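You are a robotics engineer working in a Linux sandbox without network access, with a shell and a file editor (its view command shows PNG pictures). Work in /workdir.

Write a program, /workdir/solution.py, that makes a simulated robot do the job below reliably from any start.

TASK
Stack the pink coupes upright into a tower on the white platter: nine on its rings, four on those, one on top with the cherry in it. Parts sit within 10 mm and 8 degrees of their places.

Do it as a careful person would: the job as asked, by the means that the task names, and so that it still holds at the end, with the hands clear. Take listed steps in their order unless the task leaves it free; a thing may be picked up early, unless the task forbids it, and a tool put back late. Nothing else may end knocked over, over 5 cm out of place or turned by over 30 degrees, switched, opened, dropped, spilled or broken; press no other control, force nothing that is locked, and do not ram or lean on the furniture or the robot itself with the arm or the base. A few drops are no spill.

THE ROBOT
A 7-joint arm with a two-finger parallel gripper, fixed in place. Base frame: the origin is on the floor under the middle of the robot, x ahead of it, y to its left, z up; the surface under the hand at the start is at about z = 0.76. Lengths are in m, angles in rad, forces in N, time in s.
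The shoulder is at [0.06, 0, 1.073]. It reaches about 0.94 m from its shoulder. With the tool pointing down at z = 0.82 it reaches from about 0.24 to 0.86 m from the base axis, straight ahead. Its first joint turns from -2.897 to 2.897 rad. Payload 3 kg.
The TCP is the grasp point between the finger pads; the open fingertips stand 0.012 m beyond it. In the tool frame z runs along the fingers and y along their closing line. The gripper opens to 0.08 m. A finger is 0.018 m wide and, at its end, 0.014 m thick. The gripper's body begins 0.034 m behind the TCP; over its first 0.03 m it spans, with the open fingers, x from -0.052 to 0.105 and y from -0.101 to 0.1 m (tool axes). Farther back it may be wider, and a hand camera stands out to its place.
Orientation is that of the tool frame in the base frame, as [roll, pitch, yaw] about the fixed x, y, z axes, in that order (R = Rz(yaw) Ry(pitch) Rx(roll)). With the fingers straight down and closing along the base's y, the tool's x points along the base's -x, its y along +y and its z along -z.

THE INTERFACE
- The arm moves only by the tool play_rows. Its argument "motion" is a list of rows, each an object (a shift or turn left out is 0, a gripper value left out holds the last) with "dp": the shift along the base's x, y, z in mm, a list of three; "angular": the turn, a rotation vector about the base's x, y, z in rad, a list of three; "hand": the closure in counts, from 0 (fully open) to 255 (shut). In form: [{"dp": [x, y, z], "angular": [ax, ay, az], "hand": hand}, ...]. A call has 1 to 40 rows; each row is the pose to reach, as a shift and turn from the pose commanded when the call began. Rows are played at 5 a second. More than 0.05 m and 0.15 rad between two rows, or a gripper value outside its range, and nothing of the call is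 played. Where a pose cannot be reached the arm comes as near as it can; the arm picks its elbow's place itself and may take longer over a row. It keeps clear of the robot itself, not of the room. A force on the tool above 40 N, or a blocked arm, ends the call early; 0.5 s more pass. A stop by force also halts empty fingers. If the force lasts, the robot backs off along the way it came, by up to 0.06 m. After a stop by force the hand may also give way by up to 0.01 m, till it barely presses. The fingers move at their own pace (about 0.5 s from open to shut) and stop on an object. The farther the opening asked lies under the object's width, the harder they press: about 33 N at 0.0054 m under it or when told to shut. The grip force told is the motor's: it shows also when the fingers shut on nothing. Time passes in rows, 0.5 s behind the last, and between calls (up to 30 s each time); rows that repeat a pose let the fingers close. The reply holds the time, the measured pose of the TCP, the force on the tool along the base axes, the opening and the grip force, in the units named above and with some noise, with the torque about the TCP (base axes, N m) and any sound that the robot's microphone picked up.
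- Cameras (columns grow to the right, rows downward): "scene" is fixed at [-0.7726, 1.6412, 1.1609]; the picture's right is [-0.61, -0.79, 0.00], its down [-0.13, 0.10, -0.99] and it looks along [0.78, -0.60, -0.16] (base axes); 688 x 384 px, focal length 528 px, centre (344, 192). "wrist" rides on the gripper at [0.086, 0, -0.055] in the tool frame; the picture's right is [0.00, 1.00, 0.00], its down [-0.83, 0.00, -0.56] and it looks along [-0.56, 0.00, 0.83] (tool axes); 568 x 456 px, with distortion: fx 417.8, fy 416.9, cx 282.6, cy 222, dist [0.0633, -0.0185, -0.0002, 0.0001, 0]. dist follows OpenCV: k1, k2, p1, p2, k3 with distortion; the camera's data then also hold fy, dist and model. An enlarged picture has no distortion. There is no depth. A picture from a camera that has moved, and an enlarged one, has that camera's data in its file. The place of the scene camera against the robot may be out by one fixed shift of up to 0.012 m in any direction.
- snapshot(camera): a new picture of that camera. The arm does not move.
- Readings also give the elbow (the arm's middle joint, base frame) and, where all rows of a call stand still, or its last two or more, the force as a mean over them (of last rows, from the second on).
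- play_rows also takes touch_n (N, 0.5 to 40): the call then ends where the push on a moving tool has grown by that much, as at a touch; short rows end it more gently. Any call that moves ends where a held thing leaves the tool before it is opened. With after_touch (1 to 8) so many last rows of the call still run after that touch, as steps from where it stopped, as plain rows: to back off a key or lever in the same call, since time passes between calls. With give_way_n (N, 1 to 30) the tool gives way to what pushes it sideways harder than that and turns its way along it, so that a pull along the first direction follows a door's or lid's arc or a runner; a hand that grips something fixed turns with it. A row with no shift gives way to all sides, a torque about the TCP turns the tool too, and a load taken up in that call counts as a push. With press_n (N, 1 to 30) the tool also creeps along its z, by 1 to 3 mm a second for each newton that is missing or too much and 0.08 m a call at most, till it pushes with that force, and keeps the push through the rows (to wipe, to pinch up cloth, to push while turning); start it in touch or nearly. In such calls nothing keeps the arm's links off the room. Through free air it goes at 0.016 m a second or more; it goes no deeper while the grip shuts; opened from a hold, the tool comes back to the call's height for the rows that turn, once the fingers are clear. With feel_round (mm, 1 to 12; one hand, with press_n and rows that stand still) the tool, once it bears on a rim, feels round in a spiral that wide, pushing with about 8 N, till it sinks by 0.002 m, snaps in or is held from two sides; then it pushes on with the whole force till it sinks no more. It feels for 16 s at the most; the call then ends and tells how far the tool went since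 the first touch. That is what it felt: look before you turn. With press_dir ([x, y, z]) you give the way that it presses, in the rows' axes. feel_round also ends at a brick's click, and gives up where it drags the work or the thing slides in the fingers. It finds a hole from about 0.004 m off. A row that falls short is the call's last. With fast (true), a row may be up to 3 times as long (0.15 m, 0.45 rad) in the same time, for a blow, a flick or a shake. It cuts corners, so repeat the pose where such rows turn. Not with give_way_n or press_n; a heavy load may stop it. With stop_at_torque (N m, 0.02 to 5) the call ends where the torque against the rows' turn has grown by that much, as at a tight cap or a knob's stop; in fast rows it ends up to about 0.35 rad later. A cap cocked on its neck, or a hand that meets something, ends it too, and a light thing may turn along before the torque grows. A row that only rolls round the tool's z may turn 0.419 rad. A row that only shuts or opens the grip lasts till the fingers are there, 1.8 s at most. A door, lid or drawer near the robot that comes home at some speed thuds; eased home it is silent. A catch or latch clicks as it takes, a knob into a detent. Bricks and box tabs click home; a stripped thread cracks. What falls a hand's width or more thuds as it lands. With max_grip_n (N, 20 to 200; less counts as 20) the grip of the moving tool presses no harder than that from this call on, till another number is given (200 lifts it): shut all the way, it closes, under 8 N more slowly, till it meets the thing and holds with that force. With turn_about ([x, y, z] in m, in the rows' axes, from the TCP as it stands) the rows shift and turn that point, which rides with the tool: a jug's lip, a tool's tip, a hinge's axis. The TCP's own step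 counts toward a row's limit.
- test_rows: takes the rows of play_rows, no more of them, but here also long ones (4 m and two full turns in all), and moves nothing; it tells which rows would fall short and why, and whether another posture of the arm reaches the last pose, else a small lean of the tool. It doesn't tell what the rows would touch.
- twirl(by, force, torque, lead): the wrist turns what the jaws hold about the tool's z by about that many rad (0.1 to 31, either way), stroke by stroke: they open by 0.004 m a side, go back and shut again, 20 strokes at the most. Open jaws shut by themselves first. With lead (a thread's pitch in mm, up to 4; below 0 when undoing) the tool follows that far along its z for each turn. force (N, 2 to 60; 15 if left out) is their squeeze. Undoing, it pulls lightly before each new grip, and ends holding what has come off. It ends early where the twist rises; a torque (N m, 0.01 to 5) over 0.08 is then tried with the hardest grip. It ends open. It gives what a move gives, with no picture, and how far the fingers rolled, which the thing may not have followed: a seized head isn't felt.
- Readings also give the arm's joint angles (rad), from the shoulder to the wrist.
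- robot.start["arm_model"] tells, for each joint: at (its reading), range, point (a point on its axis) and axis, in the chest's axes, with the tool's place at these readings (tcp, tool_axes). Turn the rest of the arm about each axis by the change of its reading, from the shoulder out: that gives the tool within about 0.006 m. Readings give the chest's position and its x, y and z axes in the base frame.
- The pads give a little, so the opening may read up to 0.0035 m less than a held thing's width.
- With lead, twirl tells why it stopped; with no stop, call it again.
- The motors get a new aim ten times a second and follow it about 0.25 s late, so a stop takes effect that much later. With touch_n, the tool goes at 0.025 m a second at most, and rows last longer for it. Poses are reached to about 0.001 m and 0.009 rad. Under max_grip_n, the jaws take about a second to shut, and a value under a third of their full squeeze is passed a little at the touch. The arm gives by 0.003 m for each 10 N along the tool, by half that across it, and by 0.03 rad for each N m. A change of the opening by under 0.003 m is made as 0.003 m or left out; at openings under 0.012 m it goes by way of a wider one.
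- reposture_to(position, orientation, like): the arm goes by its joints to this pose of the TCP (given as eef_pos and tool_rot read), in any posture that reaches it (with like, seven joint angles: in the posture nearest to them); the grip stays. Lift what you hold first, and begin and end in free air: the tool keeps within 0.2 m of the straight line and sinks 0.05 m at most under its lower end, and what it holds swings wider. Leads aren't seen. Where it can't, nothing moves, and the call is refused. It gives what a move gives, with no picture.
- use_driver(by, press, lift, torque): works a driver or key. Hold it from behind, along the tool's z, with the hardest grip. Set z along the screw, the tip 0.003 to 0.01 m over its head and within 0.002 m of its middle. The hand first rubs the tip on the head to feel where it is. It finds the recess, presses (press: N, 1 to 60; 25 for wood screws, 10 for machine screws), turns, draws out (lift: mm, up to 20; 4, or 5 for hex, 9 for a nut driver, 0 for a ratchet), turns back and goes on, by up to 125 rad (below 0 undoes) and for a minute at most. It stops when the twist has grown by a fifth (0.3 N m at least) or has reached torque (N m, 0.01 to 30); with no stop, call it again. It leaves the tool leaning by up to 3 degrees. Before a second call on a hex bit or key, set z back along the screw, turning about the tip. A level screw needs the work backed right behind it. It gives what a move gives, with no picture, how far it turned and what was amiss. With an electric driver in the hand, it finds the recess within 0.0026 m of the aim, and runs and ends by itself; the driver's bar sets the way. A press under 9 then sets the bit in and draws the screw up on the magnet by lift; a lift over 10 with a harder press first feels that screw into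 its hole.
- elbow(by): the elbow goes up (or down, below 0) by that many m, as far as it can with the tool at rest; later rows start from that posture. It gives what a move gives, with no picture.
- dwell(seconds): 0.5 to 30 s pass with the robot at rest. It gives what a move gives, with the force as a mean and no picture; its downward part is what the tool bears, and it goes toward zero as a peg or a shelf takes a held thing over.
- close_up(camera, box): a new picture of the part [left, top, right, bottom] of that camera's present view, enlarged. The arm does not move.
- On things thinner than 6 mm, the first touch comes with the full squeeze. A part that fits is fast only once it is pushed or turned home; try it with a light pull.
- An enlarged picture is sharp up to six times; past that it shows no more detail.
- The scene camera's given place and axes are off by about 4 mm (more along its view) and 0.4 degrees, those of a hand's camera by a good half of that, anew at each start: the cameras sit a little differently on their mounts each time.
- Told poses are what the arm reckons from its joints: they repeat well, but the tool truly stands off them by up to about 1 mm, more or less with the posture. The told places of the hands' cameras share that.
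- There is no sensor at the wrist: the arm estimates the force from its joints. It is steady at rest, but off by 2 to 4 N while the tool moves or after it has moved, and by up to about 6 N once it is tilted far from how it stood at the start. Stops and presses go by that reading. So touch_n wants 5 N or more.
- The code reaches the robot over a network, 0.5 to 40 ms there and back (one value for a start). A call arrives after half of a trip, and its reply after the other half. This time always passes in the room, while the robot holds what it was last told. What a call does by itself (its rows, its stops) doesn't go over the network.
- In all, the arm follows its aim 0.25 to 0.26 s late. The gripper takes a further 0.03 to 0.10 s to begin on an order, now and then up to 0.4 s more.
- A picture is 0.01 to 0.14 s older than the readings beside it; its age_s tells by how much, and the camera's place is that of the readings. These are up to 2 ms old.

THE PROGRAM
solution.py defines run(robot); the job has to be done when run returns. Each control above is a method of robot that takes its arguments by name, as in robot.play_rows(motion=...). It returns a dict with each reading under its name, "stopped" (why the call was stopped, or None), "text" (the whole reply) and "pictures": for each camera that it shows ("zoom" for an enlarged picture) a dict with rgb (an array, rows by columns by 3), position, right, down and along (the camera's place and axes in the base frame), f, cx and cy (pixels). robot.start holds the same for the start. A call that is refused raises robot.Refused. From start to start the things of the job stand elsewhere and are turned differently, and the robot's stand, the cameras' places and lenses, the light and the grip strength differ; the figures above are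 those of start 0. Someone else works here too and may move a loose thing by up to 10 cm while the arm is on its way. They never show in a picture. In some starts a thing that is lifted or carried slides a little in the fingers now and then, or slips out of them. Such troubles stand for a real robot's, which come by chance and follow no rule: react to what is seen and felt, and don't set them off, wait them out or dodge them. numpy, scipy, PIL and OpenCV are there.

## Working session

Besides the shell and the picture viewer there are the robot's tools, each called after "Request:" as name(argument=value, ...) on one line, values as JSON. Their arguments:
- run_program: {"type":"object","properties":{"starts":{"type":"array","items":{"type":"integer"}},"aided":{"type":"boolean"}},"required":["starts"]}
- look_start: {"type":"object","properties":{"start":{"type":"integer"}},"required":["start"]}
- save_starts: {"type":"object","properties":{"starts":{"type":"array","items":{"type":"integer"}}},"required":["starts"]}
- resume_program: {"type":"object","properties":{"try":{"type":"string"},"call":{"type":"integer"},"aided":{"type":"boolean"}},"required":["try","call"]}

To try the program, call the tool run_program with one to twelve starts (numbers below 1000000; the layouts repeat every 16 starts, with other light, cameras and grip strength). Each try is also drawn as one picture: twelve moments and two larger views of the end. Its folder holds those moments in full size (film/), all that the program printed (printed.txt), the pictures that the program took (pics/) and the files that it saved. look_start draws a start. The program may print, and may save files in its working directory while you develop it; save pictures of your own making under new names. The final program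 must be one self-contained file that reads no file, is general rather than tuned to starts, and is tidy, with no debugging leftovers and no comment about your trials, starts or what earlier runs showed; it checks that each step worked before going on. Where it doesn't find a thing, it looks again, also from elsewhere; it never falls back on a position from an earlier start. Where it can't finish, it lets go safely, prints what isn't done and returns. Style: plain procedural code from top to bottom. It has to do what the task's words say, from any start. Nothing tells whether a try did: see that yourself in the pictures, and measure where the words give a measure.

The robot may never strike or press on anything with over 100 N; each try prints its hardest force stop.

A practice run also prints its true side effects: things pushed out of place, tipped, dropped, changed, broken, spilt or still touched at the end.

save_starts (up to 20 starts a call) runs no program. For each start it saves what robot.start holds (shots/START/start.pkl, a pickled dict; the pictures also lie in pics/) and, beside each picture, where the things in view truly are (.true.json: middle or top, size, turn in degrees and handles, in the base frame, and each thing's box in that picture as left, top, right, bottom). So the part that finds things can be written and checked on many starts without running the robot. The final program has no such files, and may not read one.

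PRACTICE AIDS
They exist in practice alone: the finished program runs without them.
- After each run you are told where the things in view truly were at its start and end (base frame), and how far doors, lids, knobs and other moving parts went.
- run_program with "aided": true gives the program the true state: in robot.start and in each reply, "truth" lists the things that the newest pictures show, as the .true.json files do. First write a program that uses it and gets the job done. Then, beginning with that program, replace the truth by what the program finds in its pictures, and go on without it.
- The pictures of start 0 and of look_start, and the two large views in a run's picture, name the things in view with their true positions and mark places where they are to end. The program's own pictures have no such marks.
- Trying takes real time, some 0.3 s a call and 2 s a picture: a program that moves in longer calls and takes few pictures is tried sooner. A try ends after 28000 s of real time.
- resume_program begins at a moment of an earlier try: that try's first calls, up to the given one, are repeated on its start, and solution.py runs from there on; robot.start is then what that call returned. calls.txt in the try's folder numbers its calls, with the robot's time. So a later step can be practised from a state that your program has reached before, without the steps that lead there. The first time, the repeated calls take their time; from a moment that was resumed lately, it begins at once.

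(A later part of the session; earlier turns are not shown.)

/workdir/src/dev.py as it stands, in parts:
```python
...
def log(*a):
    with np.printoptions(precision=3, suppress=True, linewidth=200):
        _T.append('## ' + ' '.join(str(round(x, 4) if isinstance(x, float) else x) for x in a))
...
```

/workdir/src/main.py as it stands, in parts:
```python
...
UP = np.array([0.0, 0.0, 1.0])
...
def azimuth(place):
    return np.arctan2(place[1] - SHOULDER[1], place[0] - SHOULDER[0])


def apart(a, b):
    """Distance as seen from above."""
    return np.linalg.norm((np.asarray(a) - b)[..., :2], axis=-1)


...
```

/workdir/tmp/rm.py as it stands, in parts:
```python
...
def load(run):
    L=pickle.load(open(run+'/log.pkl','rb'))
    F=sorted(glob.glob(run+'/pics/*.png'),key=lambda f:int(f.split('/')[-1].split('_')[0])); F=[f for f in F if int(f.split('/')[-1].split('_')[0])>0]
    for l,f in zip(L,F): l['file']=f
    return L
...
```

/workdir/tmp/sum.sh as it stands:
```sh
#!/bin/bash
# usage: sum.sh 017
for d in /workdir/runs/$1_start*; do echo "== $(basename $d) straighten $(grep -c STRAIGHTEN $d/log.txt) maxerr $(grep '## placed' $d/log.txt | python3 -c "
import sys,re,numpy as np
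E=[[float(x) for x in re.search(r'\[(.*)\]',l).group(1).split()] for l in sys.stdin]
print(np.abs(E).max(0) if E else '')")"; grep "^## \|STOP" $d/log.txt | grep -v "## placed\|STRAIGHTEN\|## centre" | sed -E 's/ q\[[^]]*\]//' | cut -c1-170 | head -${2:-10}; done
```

Request:
run_program(starts=[16,21,24,25,26,27,28,31], aided=true)

```text
start 16: the program ran to its end; ended at 597 s after 365 calls; force stops 0; side effects: none; picture: runs/017_start16/film.png
truly, at the start (base frame, m): white platter middle [0.432, 0.55, 0.767], turned -44.0 degrees; pink coupe glass middle [0.0, 0.771, 0.807], turned -45.0 degrees; pink coupe glass middle [0.062, 0.709, 0.807], turned -45.0 degrees; pink coupe glass middle [0.124, 0.646, 0.807], turned -45.0 degrees; pink coupe glass middle [0.197, 0.588, 0.807], turned 160.0 degrees; pink coupe glass middle [0.133, 0.798, 0.807], turned -79.0 degrees; pink coupe glass middle [0.192, 0.714, 0.807], turned -45.0 degrees; pink coupe glass middle [0.268, 0.657, 0.807], turned 148.0 degrees; pink coupe glass middle [0.533, 0.24, 0.807], turned -46.0 degrees; pink coupe glass middle [0.594, 0.176, 0.807], turned -46.0 degrees; pink coupe glass middle [0.654, 0.112, 0.807], turned -46.0 degrees; pink coupe glass middle [0.542, 0.37, 0.807], turned -46.0 degrees; pink coupe glass middle [0.602, 0.306, 0.807], turned -46.0 degrees; pink coupe glass middle [0.663, 0.242, 0.807], turned -46.0 degrees; pink coupe glass middle [0.724, 0.179, 0.807], turned -46.0 degrees; cocktail cherry middle [0.493, 0.292, 0.775], turned 50.0 degrees
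truly, at the end (base frame, m): white platter middle [0.432, 0.55, 0.767], turned -44.0 degrees; pink coupe glass middle [0.433, 0.504, 0.892], turned -49.0 degrees; pink coupe glass middle [0.479, 0.551, 0.892], turned -36.0 degrees; pink coupe glass middle [0.386, 0.504, 0.807], turned -39.0 degrees; pink coupe glass middle [0.385, 0.596, 0.807], turned 174.0 degrees; pink coupe glass middle [0.432, 0.55, 0.976], turned -73.0 degrees; pink coupe glass middle [0.385, 0.551, 0.892], turned -34.0 degrees; pink coupe glass middle [0.432, 0.596, 0.892], turned 165.0 degrees; pink coupe glass middle [0.432, 0.645, 0.807], turned 38.0 degrees; pink coupe glass middle [0.478, 0.599, 0.807], turned 37.0 degrees; pink coupe glass middle [0.525, 0.553, 0.807], turned 34.0 degrees; pink coupe glass middle [0.432, 0.551, 0.807], turned 37.0 degrees; pink coupe glass middle [0.339, 0.55, 0.807], turned 35.0 degrees; pink coupe glass middle [0.48, 0.504, 0.807], turned 37.0 degrees; pink coupe glass middle [0.433, 0.458, 0.807], turned 30.0 degrees; cocktail cherry middle [0.432, 0.55, 1.0], turned 72.0 degrees
The tower stands, with the cherry in the top coupe.

start 21: the program ran to its end; ended at 603 s after 368 calls; force stops 0; side effects: none; picture: runs/017_start21/film.png
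truly, at the start (base frame, m): white platter middle [0.368, 0.553, 0.767], turned -47.0 degrees; pink coupe glass middle [-0.074, 0.763, 0.807], turned -45.0 degrees; pink coupe glass middle [-0.012, 0.701, 0.807], turned -45.0 degrees; pink coupe glass middle [0.05, 0.639, 0.807], turned -45.0 degrees; pink coupe glass middle [0.127, 0.573, 0.807], turned -98.0 degrees; pink coupe glass middle [0.056, 0.769, 0.807], turned -45.0 degrees; pink coupe glass middle [0.118, 0.706, 0.807], turned -45.0 degrees; pink coupe glass middle [0.19, 0.654, 0.807], turned -105.0 degrees; pink coupe glass middle [0.455, 0.234, 0.807], turned -45.0 degrees; pink coupe glass middle [0.517, 0.172, 0.807], turned -45.0 degrees; pink coupe glass middle [0.579, 0.11, 0.807], turned -45.0 degrees; pink coupe glass middle [0.448, 0.353, 0.807], turned -170.0 degrees; pink coupe glass middle [0.523, 0.302, 0.807], turned -45.0 degrees; pink coupe glass middle [0.585, 0.24, 0.807], turned -45.0 degrees; pink coupe glass middle [0.647, 0.177, 0.807], turned -45.0 degrees; cocktail cherry middle [0.392, 0.296, 0.776], turned -45.0 degrees
truly, at the end (base frame, m): white platter middle [0.368, 0.553, 0.767], turned -47.0 degrees; pink coupe glass middle [0.368, 0.554, 0.976], turned -56.0 degrees; pink coupe glass middle [0.416, 0.553, 0.892], turned -52.0 degrees; pink coupe glass middle [0.366, 0.46, 0.807], turned -47.0 degrees; pink coupe glass middle [0.414, 0.506, 0.807], turned -94.0 degrees; pink coupe glass middle [0.368, 0.507, 0.892], turned -47.0 degrees; pink coupe glass middle [0.322, 0.555, 0.892], turned -44.0 degrees; pink coupe glass middle [0.371, 0.601, 0.892], turned -105.0 degrees; pink coupe glass middle [0.372, 0.648, 0.807], turned 33.0 degrees; pink coupe glass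 middle [0.417, 0.601, 0.807], turned 33.0 degrees; pink coupe glass middle [0.463, 0.553, 0.807], turned 31.0 degrees; pink coupe glass middle [0.322, 0.602, 0.807], turned -106.0 degrees; pink coupe glass middle [0.37, 0.553, 0.807], turned 35.0 degrees; pink coupe glass middle [0.276, 0.558, 0.807], turned 34.0 degrees; pink coupe glass middle [0.32, 0.51, 0.807], turned 26.0 degrees; cocktail cherry middle [0.367, 0.555, 1.0], turned -28.0 degrees
The tower stands, with the cherry in the top coupe.

start 24: the program ran to its end; ended at 594 s after 364 calls; force stops 0; side effects: none; picture: runs/017_start24/film.png
truly, at the start (base frame, m): white platter middle [0.323, 0.44, 0.767], turned -47.0 degrees; pink coupe glass middle [-0.105, 0.659, 0.807], turned -44.0 degrees; pink coupe glass middle [-0.042, 0.598, 0.807], turned -44.0 degrees; pink coupe glass middle [0.022, 0.537, 0.807], turned -44.0 degrees; pink coupe glass middle [0.085, 0.475, 0.807], turned -44.0 degrees; pink coupe glass middle [0.025, 0.667, 0.807], turned -44.0 degrees; pink coupe glass middle [0.088, 0.606, 0.807], turned -44.0 degrees; pink coupe glass middle [0.152, 0.544, 0.807], turned -44.0 degrees; pink coupe glass middle [0.423, 0.134, 0.807], turned -44.0 degrees; pink coupe glass middle [0.486, 0.072, 0.807], turned -44.0 degrees; pink coupe glass middle [0.549, 0.011, 0.807], turned -44.0 degrees; pink coupe glass middle [0.427, 0.264, 0.807], turned -44.0 degrees; pink coupe glass middle [0.49, 0.202, 0.807], turned -44.0 degrees; pink coupe glass middle [0.553, 0.141, 0.807], turned -44.0 degrees; pink coupe glass middle [0.616, 0.079, 0.807], turned -44.0 degrees; cocktail cherry middle [0.367, 0.23, 0.775], turned -1.0 degrees
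truly, at the end (base frame, m): white platter middle [0.323, 0.44, 0.767], turned -47.0 degrees; pink coupe glass middle [0.324, 0.442, 0.976], turned -60.0 degrees; pink coupe glass middle [0.277, 0.442, 0.892], turned -56.0 degrees; pink coupe glass middle [0.275, 0.396, 0.807], turned -50.0 degrees; pink coupe glass middle [0.323, 0.441, 0.807], turned -43.0 degrees; pink coupe glass middle [0.322, 0.395, 0.892], turned -49.0 degrees; pink coupe glass middle [0.37, 0.438, 0.892], turned -44.0 degrees; pink coupe glass middle [0.32, 0.348, 0.807], turned -37.0 degrees; pink coupe glass middle [0.327, 0.535, 0.807], turned 33.0 degrees; pink coupe glass middle [0.372, 0.486, 0.807], turned 34.0 degrees; pink coupe glass middle [0.23, 0.447, 0.807], turned 42.0 degrees; pink coupe glass middle [0.278, 0.489, 0.807], turned 33.0 degrees; pink coupe glass middle [0.416, 0.438, 0.807], turned 33.0 degrees; pink coupe glass middle [0.368, 0.393, 0.807], turned 32.0 degrees; pink coupe glass middle [0.325, 0.489, 0.892], turned 36.0 degrees; cocktail cherry middle [0.325, 0.442, 1.0], turned -69.0 degrees
The tower stands, with the cherry in the top coupe.

start 25: the program ran to its end; ended at 596 s after 358 calls; force stops 0; side effects: none; picture: runs/017_start25/film.png
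truly, at the start (base frame, m): white platter middle [0.516, 0.559, 0.767], turned -45.0 degrees; pink coupe glass middle [0.072, 0.764, 0.807], turned -41.0 degrees; pink coupe glass middle [0.138, 0.706, 0.807], turned -41.0 degrees; pink coupe glass middle [0.204, 0.647, 0.807], turned -41.0 degrees; pink coupe glass middle [0.27, 0.589, 0.807], turned -41.0 degrees; pink coupe glass middle [0.196, 0.789, 0.807], turned 50.0 degrees; pink coupe glass middle [0.267, 0.719, 0.807], turned -41.0 degrees; pink coupe glass middle [0.333, 0.661, 0.807], turned -41.0 degrees; pink coupe glass middle [0.588, 0.231, 0.807], turned 53.0 degrees; pink coupe glass middle [0.654, 0.156, 0.807], turned -41.0 degrees; pink coupe glass middle [0.72, 0.098, 0.807], turned -41.0 degrees; pink coupe glass middle [0.586, 0.344, 0.807], turned -41.0 degrees; pink coupe glass middle [0.652, 0.286, 0.807], turned -41.0 degrees; pink coupe glass middle [0.718, 0.228, 0.807], turned -41.0 degrees; pink coupe glass middle [0.784, 0.17, 0.807], turned -41.0 degrees; cocktail cherry middle [0.55, 0.293, 0.775], turned 101.0 degrees
truly, at the end (base frame, m): white platter middle [0.516, 0.559, 0.767], turned -45.0 degrees; pink coupe glass middle [0.517, 0.514, 0.892], turned -41.0 degrees; pink coupe glass middle [0.517, 0.466, 0.807], turned -36.0 degrees; pink coupe glass middle [0.424, 0.56, 0.807], turned -35.0 degrees; pink coupe glass middle [0.471, 0.606, 0.807], turned -37.0 degrees; pink coupe glass middle [0.518, 0.557, 0.976], turned 60.0 degrees; pink coupe glass middle [0.472, 0.561, 0.892], turned -25.0 degrees; pink coupe glass middle [0.518, 0.606, 0.892], turned -35.0 degrees; pink coupe glass middle [0.517, 0.654, 0.807], turned 119.0 degrees; pink coupe glass middle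 [0.564, 0.608, 0.807], turned 34.0 degrees; pink coupe glass middle [0.564, 0.513, 0.807], turned 41.0 degrees; pink coupe glass middle [0.61, 0.559, 0.807], turned 35.0 degrees; pink coupe glass middle [0.517, 0.56, 0.807], turned 39.0 degrees; pink coupe glass middle [0.471, 0.514, 0.807], turned 34.0 degrees; pink coupe glass middle [0.564, 0.56, 0.892], turned 35.0 degrees
The tower stands, with the cherry in the top coupe.

start 26: the program ran to its end; ended at 597 s after 362 calls; force stops 0; side effects: none; picture: runs/017_start26/film.png
truly, at the start (base frame, m): white platter middle [0.36, 0.5, 0.767], turned -45.0 degrees; pink coupe glass middle [-0.084, 0.708, 0.807], turned -45.0 degrees; pink coupe glass middle [-0.022, 0.645, 0.807], turned -45.0 degrees; pink coupe glass middle [0.04, 0.583, 0.807], turned -45.0 degrees; pink coupe glass middle [0.112, 0.507, 0.807], turned 67.0 degrees; pink coupe glass middle [0.059, 0.725, 0.807], turned -17.0 degrees; pink coupe glass middle [0.108, 0.65, 0.807], turned -45.0 degrees; pink coupe glass middle [0.191, 0.588, 0.807], turned 37.0 degrees; pink coupe glass middle [0.454, 0.157, 0.807], turned -49.0 degrees; pink coupe glass middle [0.511, 0.09, 0.807], turned -49.0 degrees; pink coupe glass middle [0.569, 0.024, 0.807], turned -49.0 degrees; pink coupe glass middle [0.484, 0.293, 0.807], turned -58.0 degrees; pink coupe glass middle [0.526, 0.22, 0.807], turned -49.0 degrees; pink coupe glass middle [0.584, 0.153, 0.807], turned -49.0 degrees; pink coupe glass middle [0.642, 0.087, 0.807], turned -49.0 degrees; cocktail cherry middle [0.411, 0.237, 0.775], turned -112.0 degrees
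truly, at the end (base frame, m): white platter middle [0.36, 0.5, 0.767], turned -45.0 degrees; pink coupe glass middle [0.36, 0.454, 0.892], turned -56.0 degrees; pink coupe glass middle [0.407, 0.5, 0.892], turned -52.0 degrees; pink coupe glass middle [0.315, 0.454, 0.807], turned -47.0 degrees; pink coupe glass middle [0.454, 0.5, 0.807], turned 73.0 degrees; pink coupe glass middle [0.36, 0.5, 0.976], turned -16.0 degrees; pink coupe glass middle [0.314, 0.501, 0.892], turned -42.0 degrees; pink coupe glass middle [0.361, 0.548, 0.892], turned 49.0 degrees; pink coupe glass middle [0.362, 0.595, 0.807], turned 34.0 degrees; pink coupe glass middle [0.408, 0.547, 0.807], turned 35.0 degrees; pink coupe glass middle [0.315, 0.548, 0.807], turned 38.0 degrees; pink coupe glass middle [0.267, 0.5, 0.807], turned -2.0 degrees; pink coupe glass middle [0.361, 0.502, 0.807], turned 50.0 degrees; pink coupe glass middle [0.407, 0.454, 0.807], turned 34.0 degrees; pink coupe glass middle [0.361, 0.407, 0.807], turned 32.0 degrees; cocktail cherry middle [0.36, 0.502, 1.0], turned -86.0 degrees
The tower stands, with the cherry in the top coupe.

start 27: the program ran to its end; ended at 10 s after 6 calls; force stops 0; side effects: none; picture: runs/017_start27/film.png
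truly, at the start (base frame, m): white platter middle [0.328, 0.588, 0.767], turned -48.0 degrees; pink coupe glass middle [-0.11, 0.798, 0.807], turned -45.0 degrees; pink coupe glass middle [-0.047, 0.736, 0.807], turned -45.0 degrees; pink coupe glass middle [0.015, 0.674, 0.807], turned -45.0 degrees; pink coupe glass middle [0.077, 0.612, 0.807], turned -45.0 degrees; pink coupe glass middle [0.021, 0.804, 0.807], turned -45.0 degrees; pink coupe glass middle [0.083, 0.742, 0.807], turned -45.0 degrees; pink coupe glass middle [0.145, 0.68, 0.807], turned -45.0 degrees; pink coupe glass middle [0.408, 0.281, 0.807], turned -114.0 degrees; pink coupe glass middle [0.486, 0.211, 0.807], turned -44.0 degrees; pink coupe glass middle [0.55, 0.15, 0.807], turned -44.0 degrees; pink coupe glass middle [0.425, 0.402, 0.807], turned -44.0 degrees; pink coupe glass middle [0.489, 0.341, 0.807], turned -44.0 degrees; pink coupe glass middle [0.552, 0.28, 0.807], turned -44.0 degrees; pink coupe glass middle [0.616, 0.219, 0.807], turned -44.0 degrees; cocktail cherry middle [0.359, 0.332, 0.776], turned -44.0 degrees
truly, at the end (base frame, m): white platter middle [0.328, 0.588, 0.767], turned -48.0 degrees; pink coupe glass middle [-0.11, 0.798, 0.807], turned -45.0 degrees; pink coupe glass middle [-0.047, 0.736, 0.807], turned -45.0 degrees; pink coupe glass middle [0.015, 0.674, 0.807], turned -45.0 degrees; pink coupe glass middle [0.077, 0.612, 0.807], turned -45.0 degrees; pink coupe glass middle [0.021, 0.804, 0.807], turned -45.0 degrees; pink coupe glass middle [0.083, 0.742, 0.807], turned -45.0 degrees; pink coupe glass middle [0.145, 0.68, 0.807], turned -45.0 degrees; pink coupe glass middle [0.408, 0.281, 0.807], turned -114.0 degrees; pink coupe glass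 middle [0.486, 0.211, 0.807], turned -44.0 degrees; pink coupe glass middle [0.55, 0.15, 0.807], turned -44.0 degrees; pink coupe glass middle [0.425, 0.402, 0.807], turned -44.0 degrees; pink coupe glass middle [0.489, 0.341, 0.807], turned -44.0 degrees; pink coupe glass middle [0.552, 0.28, 0.807], turned -44.0 degrees; pink coupe glass middle [0.616, 0.219, 0.807], turned -44.0 degrees; cocktail cherry middle [0.359, 0.332, 0.776], turned -44.0 degrees
Not done: it found no way there; nothing moved. 0 of 14 coupes are stacked, and the cherry is not in the top one.

start 28: the program ran to its end; ended at 616 s after 381 calls; force stops 0; side effects: none; picture: runs/017_start28/film.png
truly, at the start (base frame, m): white platter middle [0.348, 0.532, 0.767], turned 139.0 degrees; pink coupe glass middle [-0.075, 0.763, 0.807], turned -45.0 degrees; pink coupe glass middle [-0.012, 0.701, 0.807], turned -45.0 degrees; pink coupe glass middle [0.05, 0.639, 0.807], turned -45.0 degrees; pink coupe glass middle [0.112, 0.576, 0.807], turned -45.0 degrees; pink coupe glass middle [-0.003, 0.816, 0.807], turned -175.0 degrees; pink coupe glass middle [0.118, 0.706, 0.807], turned -45.0 degrees; pink coupe glass middle [0.18, 0.623, 0.807], turned 61.0 degrees; pink coupe glass middle [0.455, 0.234, 0.807], turned -45.0 degrees; pink coupe glass middle [0.508, 0.155, 0.807], turned -45.0 degrees; pink coupe glass middle [0.579, 0.11, 0.807], turned -45.0 degrees; pink coupe glass middle [0.46, 0.364, 0.807], turned -45.0 degrees; pink coupe glass middle [0.522, 0.302, 0.807], turned -45.0 degrees; pink coupe glass middle [0.585, 0.24, 0.807], turned -45.0 degrees; pink coupe glass middle [0.647, 0.178, 0.807], turned -45.0 degrees; cocktail cherry middle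 [0.392, 0.296, 0.776], turned -45.0 degrees
truly, at the end (base frame, m): white platter middle [0.348, 0.532, 0.767], turned 139.0 degrees; pink coupe glass middle [0.35, 0.486, 0.892], turned -40.0 degrees; pink coupe glass middle [0.395, 0.537, 0.892], turned -46.0 degrees; pink coupe glass middle [0.344, 0.579, 0.892], turned -42.0 degrees; pink coupe glass middle [0.399, 0.491, 0.807], turned -30.0 degrees; pink coupe glass middle [0.348, 0.533, 0.976], turned -175.0 degrees; pink coupe glass middle [0.302, 0.529, 0.892], turned -36.0 degrees; pink coupe glass middle [0.356, 0.44, 0.807], turned 77.0 degrees; pink coupe glass middle [0.341, 0.624, 0.807], turned 18.0 degrees; pink coupe glass middle [0.392, 0.581, 0.807], turned 30.0 degrees; pink coupe glass middle [0.298, 0.577, 0.807], turned 38.0 degrees; pink coupe glass middle [0.44, 0.541, 0.807], turned 42.0 degrees; pink coupe glass middle [0.347, 0.533, 0.807], turned 11.0 degrees; pink coupe glass middle [0.255, 0.527, 0.807], turned 40.0 degrees; pink coupe glass middle [0.306, 0.484, 0.807], turned 32.0 degrees; cocktail cherry middle [0.349, 0.532, 1.0], turned -41.0 degrees
The tower stands, with the cherry in the top coupe.

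start 31: the program ran to its end; ended at 614 s after 366 calls; force stops 0; side effects: none; picture: runs/017_start31/film.png
truly, at the start (base frame, m): white platter middle [0.689, 0.156, 0.767], turned -97.0 degrees; pink coupe glass middle [0.487, 0.642, 0.807], turned -90.0 degrees; pink coupe glass middle [0.487, 0.554, 0.807], turned -90.0 degrees; pink coupe glass middle [0.487, 0.466, 0.807], turned -90.0 degrees; pink coupe glass middle [0.487, 0.378, 0.807], turned -90.0 degrees; pink coupe glass middle [0.579, 0.586, 0.807], turned 6.0 degrees; pink coupe glass middle [0.583, 0.466, 0.807], turned -90.0 degrees; pink coupe glass middle [0.583, 0.378, 0.807], turned -90.0 degrees; pink coupe glass middle [0.502, -0.13, 0.807], turned -90.0 degrees; pink coupe glass middle [0.503, -0.218, 0.807], turned -90.0 degrees; pink coupe glass middle [0.503, -0.306, 0.807], turned -90.0 degrees; pink coupe glass middle [0.614, -0.04, 0.807], turned 10.0 degrees; pink coupe glass middle [0.598, -0.13, 0.807], turned -90.0 degrees; pink coupe glass middle [0.599, -0.218, 0.807], turned -90.0 degrees; pink coupe glass middle [0.599, -0.306, 0.807], turned -90.0 degrees; cocktail cherry middle [0.518, -0.018, 0.775], turned 140.0 degrees
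truly, at the end (base frame, m): white platter middle [0.689, 0.156, 0.767], turned -97.0 degrees; pink coupe glass middle [0.654, 0.127, 0.892], turned -107.0 degrees; pink coupe glass middle [0.719, 0.119, 0.892], turned -104.0 degrees; pink coupe glass middle [0.617, 0.097, 0.807], turned -99.0 degrees; pink coupe glass middle [0.633, 0.229, 0.807], turned -93.0 degrees; pink coupe glass middle [0.691, 0.155, 0.976], turned -4.0 degrees; pink coupe glass middle [0.662, 0.193, 0.892], turned -93.0 degrees; pink coupe glass middle [0.727, 0.184, 0.892], turned -88.0 degrees; pink coupe glass middle [0.764, 0.213, 0.807], turned -14.0 degrees; pink coupe glass middle [0.756, 0.148, 0.807], turned -15.0 degrees; pink coupe glass middle [0.699, 0.22, 0.807], turned -17.0 degrees; pink coupe glass middle [0.691, 0.155, 0.807], turned 52.0 degrees; pink coupe glass middle [0.748, 0.082, 0.807], turned -13.0 degrees; pink coupe glass middle [0.684, 0.09, 0.807], turned -15.0 degrees; pink coupe glass middle [0.626, 0.164, 0.807], turned -22.0 degrees; cocktail cherry middle [0.692, 0.156, 1.0], turned -115.0 degrees
The tower stands, with the cherry in the top coupe.
```

```bash
cd /workdir; tmp/sum.sh 017; cat runs/017_start27/log.txt | cut -c1-200; for s in 16 21 24 25 26 28 31; do grep -o "q\[[^]]*\]" runs/017_start$s/log.txt | tr -d 'q[]' | tail -n +8 | python3 -c "
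import sys,numpy as np
q=np.array([[float(x) for x in l.split(',')] for l in sys.stdin]); print(q.min(0),q.max(0))"; done; grep straighten runs/017_start16/log.txt | sed -E 's/ F\[[^]]*\] w[0-9.]+ g[0-9.]+//' | head -6
```

```text
== 017_start16 straighten 0 maxerr [1.332 1.776 0.478]
## cherry face 0.0 0.02
## in coupe 0.57032984 0.8126881
== 017_start21 straighten 0 maxerr [1.497 2.649 0.545]
## cherry face 0.0 0.02
## in coupe 0.51313996 0.63361174
== 017_start24 straighten 1 maxerr [0.917 3.001 0.702]
## cherry face 90.0 0.0143
## in coupe 0.5154383 0.8114782
== 017_start25 straighten 0 maxerr [1.73  2.656 0.366]
## cherry face 0.0 0.02
## in coupe 0.5252415 0.60242707
== 017_start26 straighten 1 maxerr [1.893 1.913 0.431]
## cherry face 0.0 0.02
## in coupe 0.55260926 0.9433404
== 017_start27 straighten 0 maxerr 
## SHORT [-0.164  0.307  1.163] [-0.111  0.333  1.163]
== 017_start28 straighten 0 maxerr [1.398 2.459 0.511]
## cherry face 15.0 0.0197
## in coupe 0.54928726 0.631004
== 017_start31 straighten 0 maxerr [2.164 1.45  0.56 ]
## cherry face -90.0 0.012
## in coupe 0.5686474 0.80904883
1 travel<look_from<look_out t5.2 p[-0.0405, 0.3669, 1.1633] F[1.0, -2.8, -0.9] w0.0799 g0.0 q[1.64, -0.57, 0.16, 2.38, 0.09, 1.33, -0.09]  
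2 pic 0 look_from<look_out<find_platter
3 travel<look_from<look_out t8.1 p[-0.1108, 0.3326, 1.1627] F[2.5, -1.4, 0.4] w0.0799 g0.0 q[2.81, -0.74, -0.59, 2.38, -0.39, 1.42, 0.37]  
## SHORT [-0.164  0.307  1.163] [-0.111  0.333  1.163]
4 travel<straighten_arm<look_from t9.3 p[-0.113, 0.3379, 1.1631] F[1.4, -3.0, -0.2] w0.0799 g0.0 q[2.82, -0.72, -0.6, 2.37, -0.38, 1.41, 0.37]  
6 travel t10.5 p[-0.1129, 0.3379, 1.163] F[1.5, -3.0, -0.2] w0.0799 g0.1 q[2.82, -0.72, -0.6, 2.37, -0.38, 1.41, 0.37]  
[-0.08 -0.86  0.04  1.08 -0.66  0.28 -0.7 ] [1.24 1.1  0.83 2.56 0.39 1.43 0.85]
[-0.02 -0.86  0.04  1.29 -0.68  0.19 -0.66] [1.34 1.01 0.84 2.71 0.39 1.43 1.07]
[-0.66 -0.86 -0.04  1.8  -0.8   0.07 -1.7 ] [1.22 0.77 1.25 2.94 0.68 1.48 0.99]
[ 0.   -0.85  0.07  1.1  -0.55  0.31 -0.74] [1.2  1.07 0.64 2.56 0.36 1.43 0.55]
[-0.15 -0.85  0.01  1.58 -0.66  0.12 -0.91] [1.28 0.86 0.94 2.83 0.42 1.43 0.97]
[ 0.26 -0.86 -0.06  1.1  -0.57  0.14 -0.89] [1.42 1.09 0.61 2.73 0.32 1.43 1.05]
[-0.87 -0.84 -0.03  1.22 -0.72  0.19 -0.53] [0.53 1.06 0.87 2.71 0.4  1.43 1.57]
3 travel<straighten_arm<find_platter t4.4 p[0.2738, 0.314, 1.163] q[1.05, -0.57, -0.06, 2.39, -0.03, 1.32, 0.03]  
4 straighten_arm<find_platter t6.0 p[0.2739, 0.3139, 1.1632] q[0.53, -0.61, 0.35, 2.38, 0.21, 1.35, -0.2]  
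340 travel<straighten_arm<add_cherry t553.9 p[0.273, 0.3142, 1.1631] q[0.2, -0.72, 0.6, 2.37, 0.39, 1.41, -0.36]  
341 straighten_arm<add_cherry t555.2 p[0.2729, 0.314, 1.163] q[0.53, -0.62, 0.36, 2.38, 0.21, 1.35, -0.19]  
```

```bash
cd /workdir && cat > tmp/dist.py <<'E'
import sys,pickle,glob; sys.path.insert(0,'src')
from main import *
np.set_printoptions(precision=1,suppress=True,linewidth=200)
for run in sorted(glob.glob(f'runs/{sys.argv[1]}_start*')):
    L=pickle.load(open(run+'/log.pkl','rb')); out=[]
    if len(L)<20: continue
    known=[]; tilts=[]; dz=[]
    plat=[t['centre'] for l in L for t in l['truth'] or [] if 'platter' in t['name']]
    for i,l in enumerate(L):
        P=np.array(l['r']['eef_pos'])
        for t in l['truth'] or []:
            if 'coupe' not in t['name']: continue
            c=np.array(t['centre'])
            if c[2]<.81 and apart(c,np.array(plat[0]))>.11 and all(apart(c,k)>.008 for k in known):
                if len(known)>=14: out.append((i,(c*1000).round().tolist()))
                known.append(c)
            if l['tag'].startswith('held') and np.linalg.norm(c-P+.035*UP)<.02: tilts.append(t['tilt']); dz.append((c-P)[2]*1000)
    tags=[l['tag'] for l in L]
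    print(run[5:],'first az %.2f platter az %.2f'%(azimuth(L[0]['r']['eef_pos']),azimuth(plat[0])),'looks',sum('look_at_coupe' in t for t in tags),'moved',out,'tilt max',max(tilts),'dz',np.percentile(dz,[0,50,100]))
E
python3 tmp/dist.py 006; python3 tmp/dist.py 017; python3 - <<'E'
import pickle,json,glob,numpy as np
for s in range(16):
    st=pickle.load(open(f'/workdir/shots/{s}/start.pkl','rb')); p=st['eef_pos']
    for f in glob.glob(f'/workdir/shots/{s}/pics/*scene*.true.json'):
        d=json.load(open(f)); d=d if isinstance(d,list) else d['things']
        c=[t['centre'] for t in d if 'platter' in t['name']][0]
    print('(%.2f %.2f z%.2f)'%(np.arctan2(p[1],p[0]-.06),np.arctan2(c[1],c[0]-.06),p[2]),end=' ')
E
```

```text
006_start11 first az 1.91 platter az 1.14 looks 30 moved [] tilt max 1 dz [-34.2 -33.3 -32.2]
006_start5 first az 1.77 platter az 1.06 looks 30 moved [(25, [431.0, 327.0, 807.0])] tilt max 1 dz [-34.4 -33.6 -32.8]
006_start7 first az 0.30 platter az 1.01 looks 28 moved [] tilt max 1 dz [-35.6 -34.8 -33.7]
006_start8 first az 1.42 platter az 1.03 looks 28 moved [] tilt max 2 dz [-32.8 -31.7 -30.5]
017_start16 first az 0.96 platter az 0.98 looks 30 moved [(71, [141.0, 658.0, 807.0])] tilt max 1 dz [-34.5 -33.7 -32.2]
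017_start21 first az 0.32 platter az 1.06 looks 28 moved [] tilt max 1 dz [-34.9 -33.6 -32.5]
017_start24 first az 0.27 platter az 1.03 looks 28 moved [] tilt max 2 dz [-34.9 -34.  -32.7]
017_start25 first az 1.35 platter az 0.89 looks 28 moved [] tilt max 1 dz [-35.7 -33.9 -32.9]
017_start26 first az 1.23 platter az 1.03 looks 28 moved [] tilt max 2 dz [-34.3 -32.9 -31.6]
017_start28 first az 0.54 platter az 1.07 looks 30 moved [(36, [481.0, 354.0, 807.0])] tilt max 1 dz [-35.5 -34.3 -33.3]
017_start31 first az 0.08 platter az 0.24 looks 28 moved [] tilt max 2 dz [-34.5 -33.4 -32.5]
(1.31 0.98 z1.01) (0.40 0.24 z1.01) (0.62 0.98 z1.08) (1.67 0.89 z1.01) (-1.02 -0.55 z1.07) (1.77 1.06 z1.05) (0.83 1.02 z1.08) (0.31 1.01 z1.01) (1.42 1.03 z1.05) (0.96 0.89 z1.04) (1.34 1.03 z1.08) (1.91 1.14 z1.05) (1.56 1.07 z1.10) (0.70 1.16 z1.01) (1.57 1.13 z1.08) (-0.06 0.24 z1.05) 
```

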